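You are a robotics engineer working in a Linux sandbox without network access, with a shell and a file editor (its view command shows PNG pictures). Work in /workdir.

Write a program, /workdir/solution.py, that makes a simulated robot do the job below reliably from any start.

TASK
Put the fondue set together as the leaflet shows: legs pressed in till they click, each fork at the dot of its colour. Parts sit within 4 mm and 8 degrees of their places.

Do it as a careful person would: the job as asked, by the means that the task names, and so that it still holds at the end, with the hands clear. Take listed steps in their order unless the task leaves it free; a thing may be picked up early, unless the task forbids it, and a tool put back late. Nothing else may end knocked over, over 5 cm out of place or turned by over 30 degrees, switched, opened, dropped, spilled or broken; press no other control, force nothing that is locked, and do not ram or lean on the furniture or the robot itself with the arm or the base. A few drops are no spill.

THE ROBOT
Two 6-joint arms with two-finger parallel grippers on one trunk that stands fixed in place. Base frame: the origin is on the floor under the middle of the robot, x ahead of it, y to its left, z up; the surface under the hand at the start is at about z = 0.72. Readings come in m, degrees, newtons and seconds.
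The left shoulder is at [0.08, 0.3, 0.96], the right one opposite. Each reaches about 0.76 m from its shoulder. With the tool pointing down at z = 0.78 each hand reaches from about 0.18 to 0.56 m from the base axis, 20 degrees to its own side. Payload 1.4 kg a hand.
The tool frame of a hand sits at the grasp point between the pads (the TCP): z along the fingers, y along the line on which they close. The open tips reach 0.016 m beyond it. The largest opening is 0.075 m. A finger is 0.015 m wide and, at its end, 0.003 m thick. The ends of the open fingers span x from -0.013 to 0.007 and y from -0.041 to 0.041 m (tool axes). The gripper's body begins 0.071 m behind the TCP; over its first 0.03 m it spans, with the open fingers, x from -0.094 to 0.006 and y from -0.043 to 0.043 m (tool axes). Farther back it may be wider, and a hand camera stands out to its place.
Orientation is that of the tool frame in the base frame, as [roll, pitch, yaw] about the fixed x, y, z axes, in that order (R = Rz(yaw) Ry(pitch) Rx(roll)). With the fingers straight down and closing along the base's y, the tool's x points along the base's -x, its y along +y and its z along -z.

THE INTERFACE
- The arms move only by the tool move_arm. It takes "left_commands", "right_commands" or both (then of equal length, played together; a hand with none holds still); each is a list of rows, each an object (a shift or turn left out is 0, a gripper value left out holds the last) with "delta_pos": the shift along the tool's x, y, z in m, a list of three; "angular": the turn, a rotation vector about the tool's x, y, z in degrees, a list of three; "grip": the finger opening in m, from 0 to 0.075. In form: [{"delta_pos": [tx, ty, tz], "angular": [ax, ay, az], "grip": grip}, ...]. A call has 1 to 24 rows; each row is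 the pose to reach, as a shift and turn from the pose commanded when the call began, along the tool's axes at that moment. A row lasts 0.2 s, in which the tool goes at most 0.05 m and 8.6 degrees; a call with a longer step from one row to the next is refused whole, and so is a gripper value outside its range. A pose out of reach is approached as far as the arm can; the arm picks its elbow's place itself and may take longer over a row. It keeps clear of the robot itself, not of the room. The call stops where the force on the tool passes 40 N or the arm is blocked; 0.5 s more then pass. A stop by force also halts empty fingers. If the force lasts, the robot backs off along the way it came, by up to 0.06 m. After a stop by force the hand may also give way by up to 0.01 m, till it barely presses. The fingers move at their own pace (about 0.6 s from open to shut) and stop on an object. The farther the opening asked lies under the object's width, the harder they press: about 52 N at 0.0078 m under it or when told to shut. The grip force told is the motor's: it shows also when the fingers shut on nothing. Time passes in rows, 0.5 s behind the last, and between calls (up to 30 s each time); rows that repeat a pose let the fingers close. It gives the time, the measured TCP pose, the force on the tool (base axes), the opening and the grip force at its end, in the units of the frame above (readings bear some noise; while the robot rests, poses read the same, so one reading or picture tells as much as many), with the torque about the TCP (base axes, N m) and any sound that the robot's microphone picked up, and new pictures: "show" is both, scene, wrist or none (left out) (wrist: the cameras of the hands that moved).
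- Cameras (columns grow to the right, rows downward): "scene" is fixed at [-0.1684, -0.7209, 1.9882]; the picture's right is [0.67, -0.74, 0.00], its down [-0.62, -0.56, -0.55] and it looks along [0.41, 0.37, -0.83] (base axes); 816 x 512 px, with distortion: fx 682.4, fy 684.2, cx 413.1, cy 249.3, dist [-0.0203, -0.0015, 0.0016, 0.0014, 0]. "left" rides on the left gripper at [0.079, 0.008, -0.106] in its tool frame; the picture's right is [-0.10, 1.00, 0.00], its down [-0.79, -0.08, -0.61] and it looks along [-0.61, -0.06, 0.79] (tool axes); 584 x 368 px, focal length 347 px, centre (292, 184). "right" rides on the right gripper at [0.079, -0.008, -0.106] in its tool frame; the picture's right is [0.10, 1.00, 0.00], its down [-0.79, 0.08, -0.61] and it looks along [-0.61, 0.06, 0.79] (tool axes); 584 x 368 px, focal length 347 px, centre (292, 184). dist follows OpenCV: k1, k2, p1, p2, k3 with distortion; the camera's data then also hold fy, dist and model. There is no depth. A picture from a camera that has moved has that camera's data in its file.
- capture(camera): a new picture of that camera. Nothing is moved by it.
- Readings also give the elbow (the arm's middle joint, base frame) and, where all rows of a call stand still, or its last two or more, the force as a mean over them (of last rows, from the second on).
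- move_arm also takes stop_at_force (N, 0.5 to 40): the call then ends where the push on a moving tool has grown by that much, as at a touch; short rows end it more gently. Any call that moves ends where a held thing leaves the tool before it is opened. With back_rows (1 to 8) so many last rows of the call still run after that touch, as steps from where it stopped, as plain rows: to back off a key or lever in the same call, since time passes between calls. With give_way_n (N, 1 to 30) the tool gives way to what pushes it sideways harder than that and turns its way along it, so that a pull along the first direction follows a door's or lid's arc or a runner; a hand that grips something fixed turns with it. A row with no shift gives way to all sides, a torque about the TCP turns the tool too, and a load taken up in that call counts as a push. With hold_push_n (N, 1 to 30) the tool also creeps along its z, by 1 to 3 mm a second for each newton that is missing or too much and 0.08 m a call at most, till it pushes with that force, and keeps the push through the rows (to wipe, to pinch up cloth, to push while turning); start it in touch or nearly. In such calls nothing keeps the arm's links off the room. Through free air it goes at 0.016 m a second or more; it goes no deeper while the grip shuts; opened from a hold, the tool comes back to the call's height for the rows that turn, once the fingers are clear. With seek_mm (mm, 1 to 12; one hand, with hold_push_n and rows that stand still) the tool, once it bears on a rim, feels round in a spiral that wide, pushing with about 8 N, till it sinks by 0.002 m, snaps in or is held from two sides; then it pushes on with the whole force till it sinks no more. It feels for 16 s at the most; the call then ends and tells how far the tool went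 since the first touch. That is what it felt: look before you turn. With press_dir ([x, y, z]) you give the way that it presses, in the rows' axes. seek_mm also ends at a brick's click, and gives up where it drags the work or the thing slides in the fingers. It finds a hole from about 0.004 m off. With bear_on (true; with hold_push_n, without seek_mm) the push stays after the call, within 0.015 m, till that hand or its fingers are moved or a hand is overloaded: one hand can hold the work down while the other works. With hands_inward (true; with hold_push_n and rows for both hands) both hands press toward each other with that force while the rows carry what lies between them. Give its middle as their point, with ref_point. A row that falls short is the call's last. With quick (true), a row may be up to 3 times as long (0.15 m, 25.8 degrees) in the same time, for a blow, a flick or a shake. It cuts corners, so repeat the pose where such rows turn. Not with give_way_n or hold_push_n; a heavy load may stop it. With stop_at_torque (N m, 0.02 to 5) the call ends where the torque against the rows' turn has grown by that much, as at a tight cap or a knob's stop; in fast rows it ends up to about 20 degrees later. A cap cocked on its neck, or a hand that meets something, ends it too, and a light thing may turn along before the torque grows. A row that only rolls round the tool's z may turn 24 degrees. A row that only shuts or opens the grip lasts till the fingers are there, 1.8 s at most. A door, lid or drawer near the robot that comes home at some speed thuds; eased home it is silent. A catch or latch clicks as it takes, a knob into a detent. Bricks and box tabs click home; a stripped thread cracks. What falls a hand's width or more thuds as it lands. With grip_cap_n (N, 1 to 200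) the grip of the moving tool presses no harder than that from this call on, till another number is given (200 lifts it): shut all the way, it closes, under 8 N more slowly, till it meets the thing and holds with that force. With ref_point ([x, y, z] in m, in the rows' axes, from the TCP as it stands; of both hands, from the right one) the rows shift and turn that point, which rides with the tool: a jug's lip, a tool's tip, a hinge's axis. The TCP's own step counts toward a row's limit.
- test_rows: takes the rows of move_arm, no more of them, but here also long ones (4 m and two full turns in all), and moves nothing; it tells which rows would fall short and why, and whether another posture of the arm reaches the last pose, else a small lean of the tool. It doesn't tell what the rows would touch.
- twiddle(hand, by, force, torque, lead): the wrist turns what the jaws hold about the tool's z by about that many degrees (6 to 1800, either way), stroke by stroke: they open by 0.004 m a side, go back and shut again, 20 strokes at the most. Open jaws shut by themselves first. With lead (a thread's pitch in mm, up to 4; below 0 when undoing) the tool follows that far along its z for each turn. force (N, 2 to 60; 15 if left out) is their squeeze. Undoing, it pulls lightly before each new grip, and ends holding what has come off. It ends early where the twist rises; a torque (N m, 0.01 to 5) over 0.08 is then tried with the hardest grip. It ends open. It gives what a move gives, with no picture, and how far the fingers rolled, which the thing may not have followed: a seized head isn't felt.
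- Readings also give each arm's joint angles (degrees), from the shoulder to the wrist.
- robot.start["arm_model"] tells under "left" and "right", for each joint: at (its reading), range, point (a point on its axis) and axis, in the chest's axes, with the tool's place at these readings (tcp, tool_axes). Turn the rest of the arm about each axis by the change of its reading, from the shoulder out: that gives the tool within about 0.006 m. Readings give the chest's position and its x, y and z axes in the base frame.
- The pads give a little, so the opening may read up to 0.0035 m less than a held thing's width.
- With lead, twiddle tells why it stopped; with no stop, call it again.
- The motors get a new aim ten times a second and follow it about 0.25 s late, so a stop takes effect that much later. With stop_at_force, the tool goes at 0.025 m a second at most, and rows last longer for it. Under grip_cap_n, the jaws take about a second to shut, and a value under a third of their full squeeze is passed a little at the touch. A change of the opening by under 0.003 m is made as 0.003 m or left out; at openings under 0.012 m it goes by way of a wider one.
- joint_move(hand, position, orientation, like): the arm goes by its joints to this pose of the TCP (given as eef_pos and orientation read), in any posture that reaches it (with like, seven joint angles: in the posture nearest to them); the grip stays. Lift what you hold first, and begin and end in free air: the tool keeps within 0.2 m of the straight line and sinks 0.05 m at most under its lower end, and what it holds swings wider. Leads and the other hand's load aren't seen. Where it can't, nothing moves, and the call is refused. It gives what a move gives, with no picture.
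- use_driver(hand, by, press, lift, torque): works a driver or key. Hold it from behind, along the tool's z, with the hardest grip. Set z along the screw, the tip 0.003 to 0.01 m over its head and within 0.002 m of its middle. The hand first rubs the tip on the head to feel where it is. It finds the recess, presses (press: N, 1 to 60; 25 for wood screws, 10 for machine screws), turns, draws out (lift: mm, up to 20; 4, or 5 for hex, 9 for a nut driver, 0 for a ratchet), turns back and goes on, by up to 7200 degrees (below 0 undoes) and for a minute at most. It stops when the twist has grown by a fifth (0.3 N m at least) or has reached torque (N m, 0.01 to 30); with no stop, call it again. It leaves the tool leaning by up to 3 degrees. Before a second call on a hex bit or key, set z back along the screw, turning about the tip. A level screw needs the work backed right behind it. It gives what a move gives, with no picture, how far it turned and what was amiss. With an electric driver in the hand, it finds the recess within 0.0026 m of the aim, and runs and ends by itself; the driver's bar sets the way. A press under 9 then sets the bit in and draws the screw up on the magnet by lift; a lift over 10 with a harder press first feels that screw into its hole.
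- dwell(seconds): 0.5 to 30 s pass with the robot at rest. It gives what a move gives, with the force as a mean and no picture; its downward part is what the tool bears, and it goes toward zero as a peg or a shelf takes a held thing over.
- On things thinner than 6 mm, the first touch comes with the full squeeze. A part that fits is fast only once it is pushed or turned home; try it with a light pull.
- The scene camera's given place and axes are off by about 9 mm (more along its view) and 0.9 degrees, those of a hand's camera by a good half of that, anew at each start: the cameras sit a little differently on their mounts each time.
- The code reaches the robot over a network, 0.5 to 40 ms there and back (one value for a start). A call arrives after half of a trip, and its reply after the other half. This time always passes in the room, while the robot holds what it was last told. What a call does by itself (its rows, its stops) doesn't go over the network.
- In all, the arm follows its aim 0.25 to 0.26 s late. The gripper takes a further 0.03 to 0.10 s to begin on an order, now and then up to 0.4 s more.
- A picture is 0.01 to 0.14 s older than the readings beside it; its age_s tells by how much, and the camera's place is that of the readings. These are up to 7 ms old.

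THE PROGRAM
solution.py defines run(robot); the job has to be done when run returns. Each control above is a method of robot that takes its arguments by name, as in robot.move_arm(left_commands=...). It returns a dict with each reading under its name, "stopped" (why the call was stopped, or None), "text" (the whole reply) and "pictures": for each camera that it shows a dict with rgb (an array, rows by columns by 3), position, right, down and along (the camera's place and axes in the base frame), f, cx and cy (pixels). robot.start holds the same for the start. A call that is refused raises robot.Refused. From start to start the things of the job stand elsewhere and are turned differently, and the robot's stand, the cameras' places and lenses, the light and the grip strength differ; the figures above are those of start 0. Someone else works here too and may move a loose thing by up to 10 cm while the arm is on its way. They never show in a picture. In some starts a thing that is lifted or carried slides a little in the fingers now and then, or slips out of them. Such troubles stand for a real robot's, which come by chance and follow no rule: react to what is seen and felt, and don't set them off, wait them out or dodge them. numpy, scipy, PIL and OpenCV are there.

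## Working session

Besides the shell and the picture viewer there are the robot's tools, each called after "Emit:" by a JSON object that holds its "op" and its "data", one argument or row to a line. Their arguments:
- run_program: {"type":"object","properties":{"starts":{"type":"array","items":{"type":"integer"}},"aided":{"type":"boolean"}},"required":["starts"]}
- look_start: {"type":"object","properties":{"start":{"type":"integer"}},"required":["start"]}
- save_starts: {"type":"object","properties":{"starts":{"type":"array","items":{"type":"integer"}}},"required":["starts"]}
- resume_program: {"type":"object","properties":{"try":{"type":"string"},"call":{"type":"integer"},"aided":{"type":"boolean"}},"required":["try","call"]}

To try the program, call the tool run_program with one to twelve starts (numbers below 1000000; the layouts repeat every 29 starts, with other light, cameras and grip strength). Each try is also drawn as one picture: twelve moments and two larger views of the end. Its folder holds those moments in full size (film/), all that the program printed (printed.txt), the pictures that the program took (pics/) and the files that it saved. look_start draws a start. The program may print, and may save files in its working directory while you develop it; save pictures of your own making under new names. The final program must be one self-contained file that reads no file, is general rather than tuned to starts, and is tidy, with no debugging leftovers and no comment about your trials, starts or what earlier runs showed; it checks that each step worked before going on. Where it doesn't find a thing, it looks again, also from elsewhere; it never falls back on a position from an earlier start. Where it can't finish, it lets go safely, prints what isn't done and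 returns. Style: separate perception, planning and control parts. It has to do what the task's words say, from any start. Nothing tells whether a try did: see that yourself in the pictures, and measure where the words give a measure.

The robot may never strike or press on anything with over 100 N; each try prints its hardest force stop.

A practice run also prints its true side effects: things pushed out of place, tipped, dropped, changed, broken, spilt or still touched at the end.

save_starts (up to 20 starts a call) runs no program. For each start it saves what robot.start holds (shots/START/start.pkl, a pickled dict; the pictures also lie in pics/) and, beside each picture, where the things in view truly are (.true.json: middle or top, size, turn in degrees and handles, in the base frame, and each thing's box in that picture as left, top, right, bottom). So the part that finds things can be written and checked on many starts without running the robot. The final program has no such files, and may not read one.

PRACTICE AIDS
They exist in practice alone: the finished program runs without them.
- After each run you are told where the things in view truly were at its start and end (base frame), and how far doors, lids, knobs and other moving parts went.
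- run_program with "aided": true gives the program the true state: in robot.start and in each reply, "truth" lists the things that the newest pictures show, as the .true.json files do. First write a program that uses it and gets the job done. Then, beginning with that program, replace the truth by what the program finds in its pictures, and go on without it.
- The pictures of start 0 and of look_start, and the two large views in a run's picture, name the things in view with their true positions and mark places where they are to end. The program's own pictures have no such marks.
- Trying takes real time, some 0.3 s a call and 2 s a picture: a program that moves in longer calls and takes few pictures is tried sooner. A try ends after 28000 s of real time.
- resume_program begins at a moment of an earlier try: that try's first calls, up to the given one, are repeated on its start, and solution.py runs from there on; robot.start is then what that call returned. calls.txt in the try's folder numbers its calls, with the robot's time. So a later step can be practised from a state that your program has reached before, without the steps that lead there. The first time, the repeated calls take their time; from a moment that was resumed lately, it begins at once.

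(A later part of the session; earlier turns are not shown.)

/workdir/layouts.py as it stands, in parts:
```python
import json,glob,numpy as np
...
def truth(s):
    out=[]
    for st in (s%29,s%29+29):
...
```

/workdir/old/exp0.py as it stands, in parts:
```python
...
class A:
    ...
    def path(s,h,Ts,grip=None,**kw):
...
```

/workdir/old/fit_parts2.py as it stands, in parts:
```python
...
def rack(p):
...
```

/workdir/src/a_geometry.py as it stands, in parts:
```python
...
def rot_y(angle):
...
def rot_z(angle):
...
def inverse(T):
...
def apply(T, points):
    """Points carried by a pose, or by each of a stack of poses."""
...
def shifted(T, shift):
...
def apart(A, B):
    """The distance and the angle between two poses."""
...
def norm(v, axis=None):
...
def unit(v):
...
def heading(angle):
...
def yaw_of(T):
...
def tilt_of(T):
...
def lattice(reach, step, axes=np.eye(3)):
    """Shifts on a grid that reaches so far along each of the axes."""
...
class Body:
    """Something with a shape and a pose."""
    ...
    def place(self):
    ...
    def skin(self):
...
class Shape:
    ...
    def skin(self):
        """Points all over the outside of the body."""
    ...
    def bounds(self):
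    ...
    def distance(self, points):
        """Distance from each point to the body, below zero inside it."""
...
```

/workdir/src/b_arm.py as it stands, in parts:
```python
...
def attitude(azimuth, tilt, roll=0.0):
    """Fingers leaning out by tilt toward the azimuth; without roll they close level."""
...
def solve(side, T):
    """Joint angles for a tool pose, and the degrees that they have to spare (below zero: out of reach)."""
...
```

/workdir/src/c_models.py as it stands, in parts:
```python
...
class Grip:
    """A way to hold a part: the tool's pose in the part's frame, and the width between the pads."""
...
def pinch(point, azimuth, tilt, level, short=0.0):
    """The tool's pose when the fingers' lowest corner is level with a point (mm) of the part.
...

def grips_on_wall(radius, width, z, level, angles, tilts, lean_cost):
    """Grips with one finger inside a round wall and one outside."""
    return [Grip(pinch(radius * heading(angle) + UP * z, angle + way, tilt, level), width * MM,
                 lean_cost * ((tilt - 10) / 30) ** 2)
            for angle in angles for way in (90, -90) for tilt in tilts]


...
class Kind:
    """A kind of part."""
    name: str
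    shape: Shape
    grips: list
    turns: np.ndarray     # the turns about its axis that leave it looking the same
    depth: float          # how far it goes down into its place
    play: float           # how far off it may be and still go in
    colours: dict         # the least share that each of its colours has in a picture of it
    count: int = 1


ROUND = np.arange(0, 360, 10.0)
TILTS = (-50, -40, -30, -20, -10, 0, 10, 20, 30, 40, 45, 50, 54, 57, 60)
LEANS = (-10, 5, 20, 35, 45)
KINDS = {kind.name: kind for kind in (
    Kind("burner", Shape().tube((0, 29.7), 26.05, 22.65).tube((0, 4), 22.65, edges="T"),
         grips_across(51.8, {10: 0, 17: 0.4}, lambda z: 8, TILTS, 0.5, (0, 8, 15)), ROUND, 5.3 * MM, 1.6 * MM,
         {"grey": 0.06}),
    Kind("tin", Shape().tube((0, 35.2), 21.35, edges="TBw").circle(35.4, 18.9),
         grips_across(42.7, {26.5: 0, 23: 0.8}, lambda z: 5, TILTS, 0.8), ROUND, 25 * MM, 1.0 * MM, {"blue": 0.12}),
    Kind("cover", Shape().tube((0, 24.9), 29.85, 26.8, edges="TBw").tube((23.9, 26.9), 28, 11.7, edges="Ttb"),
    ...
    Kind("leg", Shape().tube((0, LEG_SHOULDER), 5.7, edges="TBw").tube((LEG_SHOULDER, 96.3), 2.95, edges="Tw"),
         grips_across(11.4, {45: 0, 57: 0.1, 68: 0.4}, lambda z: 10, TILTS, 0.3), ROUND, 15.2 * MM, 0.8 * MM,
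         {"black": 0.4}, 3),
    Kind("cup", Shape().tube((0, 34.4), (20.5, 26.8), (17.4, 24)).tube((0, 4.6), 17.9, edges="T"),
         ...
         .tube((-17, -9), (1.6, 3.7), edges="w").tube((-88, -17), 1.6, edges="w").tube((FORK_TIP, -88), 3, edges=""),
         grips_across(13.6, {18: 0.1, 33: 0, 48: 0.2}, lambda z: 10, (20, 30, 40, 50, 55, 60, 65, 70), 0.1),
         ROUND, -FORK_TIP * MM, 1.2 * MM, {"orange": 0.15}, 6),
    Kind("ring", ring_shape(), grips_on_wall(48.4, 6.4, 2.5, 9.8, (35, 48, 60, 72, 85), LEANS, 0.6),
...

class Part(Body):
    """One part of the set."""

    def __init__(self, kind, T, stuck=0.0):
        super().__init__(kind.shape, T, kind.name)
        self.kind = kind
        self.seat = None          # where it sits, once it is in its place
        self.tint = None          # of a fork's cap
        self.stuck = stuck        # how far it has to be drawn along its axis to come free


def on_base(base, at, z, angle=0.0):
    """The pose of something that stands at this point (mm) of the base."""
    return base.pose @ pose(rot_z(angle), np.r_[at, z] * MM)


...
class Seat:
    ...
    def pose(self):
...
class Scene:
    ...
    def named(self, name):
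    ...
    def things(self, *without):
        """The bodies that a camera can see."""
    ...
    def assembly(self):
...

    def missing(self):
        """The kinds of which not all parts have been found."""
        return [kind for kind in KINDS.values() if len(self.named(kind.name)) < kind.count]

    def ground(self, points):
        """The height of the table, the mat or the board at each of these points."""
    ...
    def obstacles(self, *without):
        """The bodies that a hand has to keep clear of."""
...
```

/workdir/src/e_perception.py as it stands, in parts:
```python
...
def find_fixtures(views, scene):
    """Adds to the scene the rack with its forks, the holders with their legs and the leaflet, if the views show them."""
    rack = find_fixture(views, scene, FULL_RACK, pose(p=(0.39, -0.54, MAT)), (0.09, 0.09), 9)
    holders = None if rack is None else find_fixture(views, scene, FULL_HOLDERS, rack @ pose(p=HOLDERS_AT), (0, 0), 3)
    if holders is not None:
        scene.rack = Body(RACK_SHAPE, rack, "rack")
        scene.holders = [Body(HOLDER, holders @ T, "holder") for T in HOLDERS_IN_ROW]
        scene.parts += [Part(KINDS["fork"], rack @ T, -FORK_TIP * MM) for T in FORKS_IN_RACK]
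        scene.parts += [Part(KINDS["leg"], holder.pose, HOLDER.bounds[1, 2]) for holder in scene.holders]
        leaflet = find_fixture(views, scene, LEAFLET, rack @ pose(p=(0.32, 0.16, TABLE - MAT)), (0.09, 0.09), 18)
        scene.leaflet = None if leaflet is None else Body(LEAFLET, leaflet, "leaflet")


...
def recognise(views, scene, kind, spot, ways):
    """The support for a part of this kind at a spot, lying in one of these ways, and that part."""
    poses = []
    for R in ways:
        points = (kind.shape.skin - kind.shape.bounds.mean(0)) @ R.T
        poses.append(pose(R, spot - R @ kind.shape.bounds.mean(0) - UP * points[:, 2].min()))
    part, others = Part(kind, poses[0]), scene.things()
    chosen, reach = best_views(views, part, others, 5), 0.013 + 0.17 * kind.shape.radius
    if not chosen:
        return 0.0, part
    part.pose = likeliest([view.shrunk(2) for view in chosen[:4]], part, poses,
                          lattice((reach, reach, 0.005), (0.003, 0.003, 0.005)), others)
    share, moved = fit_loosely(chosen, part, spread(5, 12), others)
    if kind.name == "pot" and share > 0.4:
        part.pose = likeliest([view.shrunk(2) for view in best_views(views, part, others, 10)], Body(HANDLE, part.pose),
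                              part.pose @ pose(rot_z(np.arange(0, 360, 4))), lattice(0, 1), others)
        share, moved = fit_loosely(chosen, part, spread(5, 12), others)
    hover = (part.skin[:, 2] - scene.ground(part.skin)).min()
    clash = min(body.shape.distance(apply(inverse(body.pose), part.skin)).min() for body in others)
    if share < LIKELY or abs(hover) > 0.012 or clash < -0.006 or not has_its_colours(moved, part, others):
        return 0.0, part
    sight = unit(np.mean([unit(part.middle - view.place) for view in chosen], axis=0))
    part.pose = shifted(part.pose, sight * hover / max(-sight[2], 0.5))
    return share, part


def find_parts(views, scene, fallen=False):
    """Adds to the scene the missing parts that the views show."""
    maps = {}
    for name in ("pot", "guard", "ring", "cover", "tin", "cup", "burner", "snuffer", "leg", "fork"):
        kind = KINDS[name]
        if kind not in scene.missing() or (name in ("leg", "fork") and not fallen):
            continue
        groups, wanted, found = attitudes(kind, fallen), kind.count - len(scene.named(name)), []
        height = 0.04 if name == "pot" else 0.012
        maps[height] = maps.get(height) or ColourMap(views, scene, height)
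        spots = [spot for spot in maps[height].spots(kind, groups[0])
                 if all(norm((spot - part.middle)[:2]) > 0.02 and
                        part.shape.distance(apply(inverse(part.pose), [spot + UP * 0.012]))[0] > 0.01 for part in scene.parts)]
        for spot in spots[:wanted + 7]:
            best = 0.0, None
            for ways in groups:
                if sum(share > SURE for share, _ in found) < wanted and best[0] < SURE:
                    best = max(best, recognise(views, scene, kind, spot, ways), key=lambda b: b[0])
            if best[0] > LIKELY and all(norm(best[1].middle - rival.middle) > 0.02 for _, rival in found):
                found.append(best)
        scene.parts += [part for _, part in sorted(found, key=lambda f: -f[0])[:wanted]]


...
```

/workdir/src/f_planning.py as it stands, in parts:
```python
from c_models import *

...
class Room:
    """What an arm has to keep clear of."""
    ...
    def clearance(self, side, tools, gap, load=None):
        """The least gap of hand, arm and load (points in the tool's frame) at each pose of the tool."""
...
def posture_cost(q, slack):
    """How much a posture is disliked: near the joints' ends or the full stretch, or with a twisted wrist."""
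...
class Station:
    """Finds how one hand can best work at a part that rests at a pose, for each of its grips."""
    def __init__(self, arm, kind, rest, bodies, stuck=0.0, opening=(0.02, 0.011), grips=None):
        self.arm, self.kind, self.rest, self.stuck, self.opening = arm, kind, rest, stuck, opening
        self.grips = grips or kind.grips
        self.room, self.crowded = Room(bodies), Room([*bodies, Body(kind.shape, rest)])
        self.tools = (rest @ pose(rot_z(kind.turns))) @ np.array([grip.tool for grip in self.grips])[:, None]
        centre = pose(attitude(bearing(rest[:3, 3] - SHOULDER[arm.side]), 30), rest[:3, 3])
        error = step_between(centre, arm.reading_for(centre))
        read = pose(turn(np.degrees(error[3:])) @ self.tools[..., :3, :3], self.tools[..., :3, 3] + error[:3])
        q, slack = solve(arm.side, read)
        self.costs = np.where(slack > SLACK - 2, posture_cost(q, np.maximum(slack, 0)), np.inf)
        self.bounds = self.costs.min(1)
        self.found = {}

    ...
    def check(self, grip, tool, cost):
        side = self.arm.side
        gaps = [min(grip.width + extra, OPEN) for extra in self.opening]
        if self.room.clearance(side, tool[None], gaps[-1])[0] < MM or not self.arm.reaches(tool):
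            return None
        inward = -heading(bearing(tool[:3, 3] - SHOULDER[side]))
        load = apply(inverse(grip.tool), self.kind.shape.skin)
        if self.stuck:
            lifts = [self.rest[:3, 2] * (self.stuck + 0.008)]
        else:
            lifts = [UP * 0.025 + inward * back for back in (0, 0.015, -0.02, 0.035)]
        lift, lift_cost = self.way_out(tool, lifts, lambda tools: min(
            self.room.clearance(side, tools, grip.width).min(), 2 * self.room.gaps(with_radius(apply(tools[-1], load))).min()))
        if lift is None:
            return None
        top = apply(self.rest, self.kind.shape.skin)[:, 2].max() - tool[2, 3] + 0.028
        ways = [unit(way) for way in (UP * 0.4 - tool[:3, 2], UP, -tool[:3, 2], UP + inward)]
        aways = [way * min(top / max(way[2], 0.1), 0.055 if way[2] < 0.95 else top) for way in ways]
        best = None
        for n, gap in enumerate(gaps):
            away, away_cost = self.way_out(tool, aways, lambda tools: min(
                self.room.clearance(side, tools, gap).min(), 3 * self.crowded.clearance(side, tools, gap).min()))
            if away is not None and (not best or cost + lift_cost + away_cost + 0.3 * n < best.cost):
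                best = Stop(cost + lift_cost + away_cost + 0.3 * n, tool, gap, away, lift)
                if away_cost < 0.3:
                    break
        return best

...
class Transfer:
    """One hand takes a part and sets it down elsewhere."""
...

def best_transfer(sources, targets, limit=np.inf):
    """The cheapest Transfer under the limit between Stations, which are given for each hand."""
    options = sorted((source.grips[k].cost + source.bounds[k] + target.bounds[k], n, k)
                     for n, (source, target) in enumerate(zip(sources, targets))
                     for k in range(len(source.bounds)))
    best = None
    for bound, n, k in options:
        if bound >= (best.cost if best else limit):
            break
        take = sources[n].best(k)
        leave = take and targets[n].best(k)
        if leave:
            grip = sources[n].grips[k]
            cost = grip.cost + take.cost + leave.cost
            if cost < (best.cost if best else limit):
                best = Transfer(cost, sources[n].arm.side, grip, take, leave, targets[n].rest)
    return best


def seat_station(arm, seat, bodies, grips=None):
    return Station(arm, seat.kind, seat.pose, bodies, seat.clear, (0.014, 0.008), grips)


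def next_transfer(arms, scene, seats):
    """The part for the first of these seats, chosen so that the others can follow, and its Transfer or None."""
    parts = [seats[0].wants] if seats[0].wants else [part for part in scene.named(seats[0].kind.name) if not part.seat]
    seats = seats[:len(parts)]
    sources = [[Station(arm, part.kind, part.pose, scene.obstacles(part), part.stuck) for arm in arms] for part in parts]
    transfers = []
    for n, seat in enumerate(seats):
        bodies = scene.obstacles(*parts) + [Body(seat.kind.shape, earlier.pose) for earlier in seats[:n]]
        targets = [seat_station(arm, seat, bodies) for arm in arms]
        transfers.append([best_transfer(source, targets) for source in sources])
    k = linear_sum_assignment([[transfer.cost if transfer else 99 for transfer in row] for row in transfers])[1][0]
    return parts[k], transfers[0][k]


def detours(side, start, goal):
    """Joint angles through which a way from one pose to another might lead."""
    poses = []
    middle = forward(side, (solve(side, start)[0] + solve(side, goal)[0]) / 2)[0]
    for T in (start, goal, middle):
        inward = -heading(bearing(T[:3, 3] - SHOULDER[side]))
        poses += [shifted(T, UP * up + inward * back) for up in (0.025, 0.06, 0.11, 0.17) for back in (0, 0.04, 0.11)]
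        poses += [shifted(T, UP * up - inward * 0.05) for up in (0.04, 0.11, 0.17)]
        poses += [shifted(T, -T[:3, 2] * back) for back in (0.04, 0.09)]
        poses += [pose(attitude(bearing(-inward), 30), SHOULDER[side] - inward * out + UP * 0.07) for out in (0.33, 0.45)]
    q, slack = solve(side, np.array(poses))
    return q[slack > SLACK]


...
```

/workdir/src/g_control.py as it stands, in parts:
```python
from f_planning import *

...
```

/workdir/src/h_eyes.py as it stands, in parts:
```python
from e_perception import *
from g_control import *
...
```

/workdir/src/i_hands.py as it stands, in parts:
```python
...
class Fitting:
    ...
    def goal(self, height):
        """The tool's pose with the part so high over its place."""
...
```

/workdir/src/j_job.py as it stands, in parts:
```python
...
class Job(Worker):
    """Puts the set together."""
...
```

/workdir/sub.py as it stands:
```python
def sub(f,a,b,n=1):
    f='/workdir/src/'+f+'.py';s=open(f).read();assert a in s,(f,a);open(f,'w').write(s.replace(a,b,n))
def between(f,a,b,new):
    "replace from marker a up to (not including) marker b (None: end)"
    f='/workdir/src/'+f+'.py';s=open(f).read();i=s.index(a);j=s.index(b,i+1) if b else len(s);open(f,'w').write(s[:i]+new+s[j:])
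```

```bash
cd /workdir; cp -r src old/src_ctx4; cat > /tmp/e.py <<'EOF'
import sys;sys.path.insert(0,'/workdir')
from sub import *
# ---------------------------------------------------------------- models
sub('c_models','''def grips_on_wall(''','''def grips_with_tips(width, heights):
    """Grips that reach only just past the axis of a rod, and so can take it off the table."""
    grips = []
    for z, tilt in product(heights, (60, 70, 80, 90, 105, -45, -60, -75, -90, -105)):
        R = attitude(0, tilt)
        corners = np.insert(FINGER_PROFILE, 1, 0, axis=1) @ R.T
        tip = corners[np.argmax(corners[:, 0] * tilt)]
        grips.append(Grip(pose(R, ((np.sign(tilt) * (width / 2 - 2.3), 0, z) - tip) * MM), width * MM, 1.0))
    return grips


def grips_on_wall(''')
sub('c_models','''lambda z: 10, TILTS, 0.3), ROUND, 15.2 * MM, 0.8 * MM,
         {"black": 0.4}, 3),''','''lambda z: 10, TILTS, 0.3) + grips_with_tips(11.4, (45, 60, 75)),
         ROUND, 15.2 * MM, 0.8 * MM, {"black": 0.4}, 3),''')
sub('c_models','''(20, 30, 40, 50, 55, 60, 65, 70), 0.1),
         ROUND,''','''(20, 30, 40, 50, 55, 60, 65, 70), 0.1)
         + grips_with_tips(13.6, (20, 40, 60)), ROUND,''')
between('c_models','class Part(Body):','def on_base','''class Part(Body):
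    """One part of the set."""

    def __init__(self, kind, T):
        super().__init__(kind.shape, T, kind.name)
        self.kind = kind
        self.seat = None          # where it sits, once it is in its place

    @property
    def stuck(self):
        """How far it has to be drawn along its axis to come free: a rod stands only in a hole."""
        return self.kind.depth + 0.004 if self.kind.is_rod and tilt_of(self.pose) < 25 else 0.0


''')
sub('c_models','''    count: int = 1

''','''    count: int = 1

    @property
    def is_rod(self):
        return self.name in ("leg", "fork")

    def resting(self, R, spot):
        """Its pose when it is turned like this and rests with its middle over a spot."""
        middle = R @ self.shape.bounds.mean(0)
        return pose(R, spot - middle * (1, 1, 0) - UP * (self.shape.skin @ R[2]).min())

''')
sub('c_models','''    def missing(self):''','''    def loose(self, name=None):
        """The parts, of one kind or of all, that are not in their places."""
        return [part for part in self.parts if not part.seat and name in (None, part.name)]

    def move_base(self, T):
        """Notes that the base, with all that sits on it, stands at this pose."""
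        shift = pose(rot_z(yaw_of(T)), (*T[:2, 3], MAT)) @ inverse(self.base.pose)
        for body in self.assembly():
            body.pose = shift @ body.pose

    def missing(self):''')
sub('e_perception','''[Part(KINDS["fork"], rack @ T, -FORK_TIP * MM) for T''','''[Part(KINDS["fork"], rack @ T) for T''')
sub('e_perception','''Part(KINDS["leg"], holder.pose, HOLDER.bounds[1, 2])''','''Part(KINDS["leg"], holder.pose)''')
between('e_perception','''    poses = []
    for R in ways:''','''    part, others = Part(kind, poses[0])''','''    poses = [kind.resting(R, spot) for R in ways]
''')
sub('e_perception','''(name in ("leg", "fork") and not fallen)''','''(kind.is_rod and not fallen)''')
# ---------------------------------------------------------------- planning
sub('f_planning','''            lifts = [UP * 0.025 + inward * back for back in (0, 0.015, -0.02, 0.035)]''','''            lifts = [UP * (0.032 if self.kind.name == "tin" else 0.025) + inward * back for back in (0, 0.015, -0.02, 0.035)]''')
between('f_planning','def best_transfer(','def detours','''def best_transfer(sources, targets, limit=np.inf):
    """The cheapest Transfer under the limit between Stations, which are given for each hand."""
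    options = sorted((source.surcharges[k] + source.bounds[k] + target.bounds[k], n, k)
                     for n, (source, target) in enumerate(zip(sources, targets))
                     for k in range(len(source.bounds)))
    best = None
    for bound, n, k in options:
        if bound >= (best.cost if best else limit):
            break
        take = sources[n].best(k)
        leave = take and targets[n].best(k)
        if leave:
            cost = sources[n].surcharges[k] + take.cost + leave.cost
            if cost < (best.cost if best else limit):
                best = Transfer(cost, sources[n].arm.side, sources[n].grips[k], take, leave, targets[n].rest)
    return best


def seat_station(arm, seat, bodies, grips=None):
    return Station(arm, seat.kind, seat.pose, bodies, seat.clear, (0.014, 0.008), grips)


class Planner:
    """Chooses which hand brings which part where."""

    EASY = 3.0            # a transfer that costs more is not made if there is a better way
    RELAY = 1.5           # what it costs to put a part down and take it up again

    def __init__(self, arms, scene):
        self.arms, self.scene = list(arms), scene
        self.failed = []          # the part, hand and grip of each transfer that went wrong

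    def sources(self, part, *gone):
        """How each hand can take a part where it lies, once some other things are gone."""
        stations = [Station(arm, part.kind, part.pose, self.scene.obstacles(part, *gone), part.stuck) for arm in self.arms]
        for station, (culprit, side, grip) in product(stations, self.failed):
            if culprit is part and side == station.arm.side:
                station.surcharges += [0.3 + 0.7 * (apart(grip.tool, g.tool)[1] < 8) for g in station.grips]
        return stations

    def effort(self, part, *gone):
        """What it costs to take a part at all."""
        sources = self.sources(part, *gone)
        transfer = best_transfer(sources, sources, 4 * self.EASY)
        return (transfer.cost + transfer.grip.cost) / 2 if transfer else np.inf

    def direct(self, seats):
        """The part for the first of these seats, chosen so that the others can follow, and its Transfer or None."""
        parts = [seats[0].wants] if seats[0].wants else self.scene.loose(seats[0].kind.name)
        sources, transfers = [self.sources(part) for part in parts], []
        for n, seat in enumerate(seats[:len(parts)]):
            bodies = self.scene.obstacles(*parts) + [Body(seat.kind.shape, earlier.pose) for earlier in seats[:n]]
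            targets = [seat_station(arm, seat, bodies) for arm in self.arms]
            transfers.append([best_transfer(source, targets) for source in sources])
        costs = [[min(transfer.cost if transfer else np.inf, 2 * self.EASY) for transfer in row] for row in transfers]
        k = linear_sum_assignment(costs)[1][0]
        return parts[k], transfers[0][k]

    def parking_places(self, part, near, avoid=()):
        """Poses in which a part can rest for a while on bare, level ground; roomy ones near a point first."""
        scene, kind = self.scene, part.kind
        spots = lattice((0.18, 0.42, 0), 0.03) + (0.43, scene.base.place[1] + 0.03, 0)
        spots[:, 2] = scene.ground(spots)
        room = Room([*scene.things(part), *avoid], -np.inf)
        if kind.is_rod or tilt_of(part.pose) > 135:
            ways = [rot_z(yaw) @ rot_y(90) for yaw in range(0, 360, 45)]
        else:
            ways = rot_z([0] if len(kind.turns) == len(ROUND) else np.arange(0, 360 / len(kind.turns), 40))
        places = []
        for R in ways:
            poses = np.array([kind.resting(R, spot) for spot in spots])
            skins = apply(poses, kind.shape.skin[::max(1, len(kind.shape.skin) // 40)])
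            under = scene.ground((spots[:, None] + 1.25 * (skins - spots[:, None])).reshape(-1, 3)).reshape(len(spots), -1)
            space = room.gaps(np.insert(skins, 3, 0.035, axis=2)).min(1) + 0.035
            on_table = TABLE_TOP.distance(apply(inverse(scene.rack.pose), spots)) <= 0
            worth = np.where((np.ptp(under, axis=1) < MM) & (space > 0.012) & on_table,
                             space - 0.1 * norm(spots - near, axis=1), -np.inf)
            for _ in range(max(2, 8 // len(ways))):
                k = worth.argmax()
                if np.isfinite(worth[k]):
                    places.append((worth[k], poses[k]))
                worth[norm(spots - spots[k], axis=1) < 0.08] = -np.inf
        return [T for _, T in sorted(places, key=lambda place: -place[0])]

    def relay(self, part, seat=None, limit=np.inf, avoid=()):
        """The Transfer to a parking place, chosen so that the part can well go on from there to its seat; or None."""
        sources, bodies, best = self.sources(part), self.scene.obstacles(part), None
        targets = seat and [seat_station(arm, seat, bodies) for arm in self.arms]
        for T in self.parking_places(part, (part.middle + self.scene.base.place) / 2, avoid):
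            middles = [Station(arm, part.kind, T, bodies) for arm in self.arms]
            first = best_transfer(sources, middles, limit)
            second = first and best_transfer(middles, targets or middles, limit - first.cost)
            if second:
                best, limit = first, first.cost + second.cost - 0.3
        return best

    def blocker(self, part):
        """The loose part, if any, that keeps the hands from this one."""
        neighbours = [body for body in self.scene.loose() if body is not part and not body.stuck
                      and norm(body.middle - part.middle) < 0.15 + body.shape.radius]
        efforts = [self.effort(part, body) for body in neighbours]
        return neighbours[np.argmin(efforts)] if min(efforts, default=np.inf) < self.EASY else None

    def haul(self, goal):
        """The arm, and its tool's pose on the base, that can best drag the base to a pose by a socket or a leg."""
        scene, options = self.scene, []
        way = np.array([between(scene.base.pose, goal, share) for share in np.linspace(0, 1, 6)])
        room, rest = Room(scene.obstacles()), Room(scene.things(*scene.assembly()), -np.inf)
        gaps = rest.gaps(np.insert(apply(way, BASE.skin), 3, 0, axis=2)).min(1)
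        if gaps.min() < min(0.008, gaps[0] - MM):
            return None
        for at, tilt, azimuth in product(SOCKETS, (10, 25, 40), range(0, 360, 15)):
            has_leg = any(part.seat and part.seat.at[:2] == at for part in scene.named("leg"))
            hold = pinch((*at, BOARD + (40 if has_leg else 3.5)), azimuth, tilt, 8)
            for arm in self.arms:
                q, slack = solve(arm.side, way @ hold)
                if slack.min() > 3 * SLACK:
                    lever = np.cross(scene.base.pose[:3, :2] @ at * MM, unit(goal[:3, 3] - scene.base.place))[2]
                    options.append((posture_cost(q, slack).max() + 10 * abs(lever) + has_leg, arm, hold))
        for _, arm, hold in sorted(options, key=lambda option: option[0]):
            approach = scene.base.pose @ hold @ pose(p=np.linspace((0, 0, 0), (0, 0, -0.04), 4))
            if (room.clearance(arm.side, approach, 0.04).min() > 0.003 and all(map(arm.reaches, way @ hold))
                    and rest.clearance(arm.side, way @ hold, 0.04).min() > 0.008):
                return arm, hold
        return None

    def base_aside(self, part, *gone):
        """The nearest pose to which the base can be dragged so that the hands get at a part, or None."""
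        scene, start, best = self.scene, self.scene.base.pose, (2 * self.EASY, None)
        shifts = lattice((0.12, 0.06, 0), (0.02, 0.03, 1))
        for shift in sorted(shifts[shifts[:, 0] <= 0], key=norm)[1:]:
            if 15 * norm(shift) + 0.5 < best[0] and self.haul(shifted(start, shift)):
                scene.move_base(shifted(start, shift))
                best = min(best, (self.effort(part, *gone) + 15 * norm(shift), scene.base.pose), key=lambda b: b[0])
                scene.move_base(start)
        return best[1]


''')
sub('f_planning','''        self.bounds = self.costs.min(1)
''','''        self.bounds, self.surcharges = self.costs.min(1), np.array([grip.cost for grip in self.grips], float)
''')
EOF
python3 /tmp/e.py; cat > sim.py <<'EOF'
import os;os.environ['OMP_NUM_THREADS']='1'
import sys,time;sys.path.insert(0,'/workdir/src')
from j_job import *
from layouts import truth
np.set_printoptions(precision=3,suppress=True,linewidth=170)
class Rob:
    def __init__(s):
        s.start={}
        for side in SIDES:
            out=-30*SIGN[side];T=pose(attitude(out,20),SHOULDER[side]+heading(out)*.3+UP*.07)
            s.start.update({side+'_eef_pos':T[:3,3],side+'_orientation':Rotation.from_matrix(T[:3,:3]).as_euler('xyz',degrees=True),side+'_finger_gap':.075})
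def world(s):
    j=Job(Rob());sc=j.scene;T=truth(s)
    o=[t for t in T if t[0]=='orange fork'][0][1];sc.rack=Body(RACK_SHAPE,pose(p=(o[0]+.09,o[1]-.003,MAT)),'rack')
    for n,c,yaw,tilt in T:
        if n=='base': sc.base=Body(BASE,pose(rot_z(yaw+90),(c[0],c[1],MAT)),'base')
        elif 'fork' not in n:
            k=KINDS[n];R=rot_z(yaw-90 if n=='pot' else yaw+90)
            if tilt: R=rot_y(tilt if c[0]>.4 else -tilt)@R
            m=k.shape.bounds.mean(0) if n!='ring' else [0,0,.006]
            sc.parts.append(Part(k,pose(R,np.array(c)-R@m)))
    for x,y in ((.45,.2),(.55,.2)):
        if len(sc.named('cup'))<4: sc.parts.append(Part(KINDS['cup'],pose(p=(x,y,MAT))))
    H=sc.rack.pose@pose(p=HOLDERS_AT);sc.holders=[Body(HOLDER,H@T,'holder') for T in HOLDERS_IN_ROW]
    sc.parts+=[Part(KINDS['leg'],h.pose) for h in sc.holders]+[Part(KINDS['fork'],sc.rack.pose@T) for T in FORKS_IN_RACK]
    sc.leaflet=Body(LEAFLET,sc.rack.pose@pose(p=(.32,.16,TABLE-MAT)),'leaflet')
    return j
if __name__=='__main__':
  for s in map(int,sys.argv[1:]):
    j=world(s);sc=j.scene;P=Planner(j.arms.values(),sc);t=time.time();out=[]
    for name in STEPS:
        seats=sc.seats(name)
        if name=='fork':
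            for seat,k in zip(seats,[2,4,1,5,0,3]): seat.wants=sc.named('fork')[k]
        seats=sorted(seats,key=lambda seat:-seat.at[0] if name!='fork' else -seat.at[1])
        while seats:
            part,tr=P.direct(seats);c=tr.cost if tr else 99
            if c>1.8:
                e=P.effort(part);r=P.relay(part,seats[0]);txt=f'{name}{(part.place[:2]*1000).round().astype(int)} {c:.1f} e{e:.1f} r{r.cost if r else 99:.1f}'
                if e>1.8:
                    b=P.blocker(part);g=P.base_aside(part);txt+=f' blk={b and b.name} base={g is not None and ((g[:2,3]-sc.base.place[:2])*1000).round()}'
                    if g is not None: h=sc.base.pose;sc.move_base(g);txt+=f'->{P.effort(part):.1f}';sc.move_base(h)
                out.append(txt)
            part.pose,part.seat=seats[0].pose,seats[0];seats=seats[1:]
    print(s,f'{time.time()-t:.0f}s',' | '.join(out),flush=True)
EOF
(python3 sim.py $(seq 0 14) > /tmp/s1.txt 2>&1 &  python3 sim.py $(seq 15 28) > /tmp/s2.txt 2>&1; wait); cat /tmp/s1.txt /tmp/s2.txt
```

```text
Still running in the background as job /tmp/bash_jobs.1000/af2139d38309 (pid 5574).
```

```bash
cat /tmp/s1.txt /tmp/s2.txt; ps aux | grep sim.py | head
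```

```text
0 116s tin[ 205 -213] 3.8 e1.7 r2.1 | cup[201  43] 99.0 einf r99.0 blk=None base=False
1 40s tin[ 192 -345] 99.0 einf r99.0 blk=None base=False
2 83s burner[ 621 -116] 99.0 einf r99.0 blk=None base=[-40.   0.]->1.3 | tin[ 276 -304] 2.0 e0.1 r0.1
3 222s burner[ 623 -200] 2.0 e2.0 r2.0 blk=cover base=[-20.   0.]->0.8 | tin[ 448 -316] 1.9 e0.0 r0.0 | cover[682 -43] 6.9 e6.8 r6.9 blk=None base=[-20.   0.]->2.4 | snuffer[ 250 -205] 99.0 einf r99.0 blk=None base=False | cup[253 128] 2.0 e2.0 r2.0 blk=None base=[-20.   0.]->2.0 | pot[450 305] 99.0 einf r99.0 blk=None base=False
4 61s tin[ 311 -308] 1.9 e0.0 r0.0 | cup[707 -78] 1.8 e1.8 r1.9 blk=None base=[-20.  -0.]->0.9
5 118s tin[ 309 -314] 1.9 e0.0 r0.0 | pot[363 317] 99.0 e1.9 r1.9 blk=None base=[-20.   0.]->1.9
6 45s tin[ 196 -243] 99.0 einf r99.0 blk=None base=False
7 148s tin[ 250 -310] 2.1 e0.1 r0.1 | snuffer[ 360 -586] 2.0 e1.9 r1.9 blk=ring base=[-20.   0.]->1.9
8 80s burner[ 614 -160] 4.7 e4.5 r99.0 blk=None base=[-20.   0.]->1.0 | tin[ 287 -314] 1.9 e0.0 r0.0 | pot[329 252] 2.3 e0.0 r0.0
9 70s tin[ 209 -199] 2.1 e0.1 r0.2
10 59s burner[646 -36] 7.0 e6.9 r6.9 blk=None base=[-20.   0.]->1.8 | tin[ 242 -268] 3.0 e0.8 r0.9
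11 50s tin[ 192 -222] 3.9 e1.8 r2.2 blk=None base=[-20.   0.]->1.8
Traceback (most recent call last):
  File "/workdir/sim.py", line 37, in <module>
    part,tr=P.direct(seats);c=tr.cost if tr else 99
            ~~~~~~~~^^^^^^^
  File "/workdir/src/f_planning.py", line 198, in direct
    k = linear_sum_assignment(costs)[1][0]
        ~~~~~~~~~~~~~~~~~~~~~^^^^^^^
ValueError: expected a matrix (2-D array), got a 1 array
agent     5604  0.0  0.0   4320  2688 ?        S    10:43   0:00 grep sim.py
```

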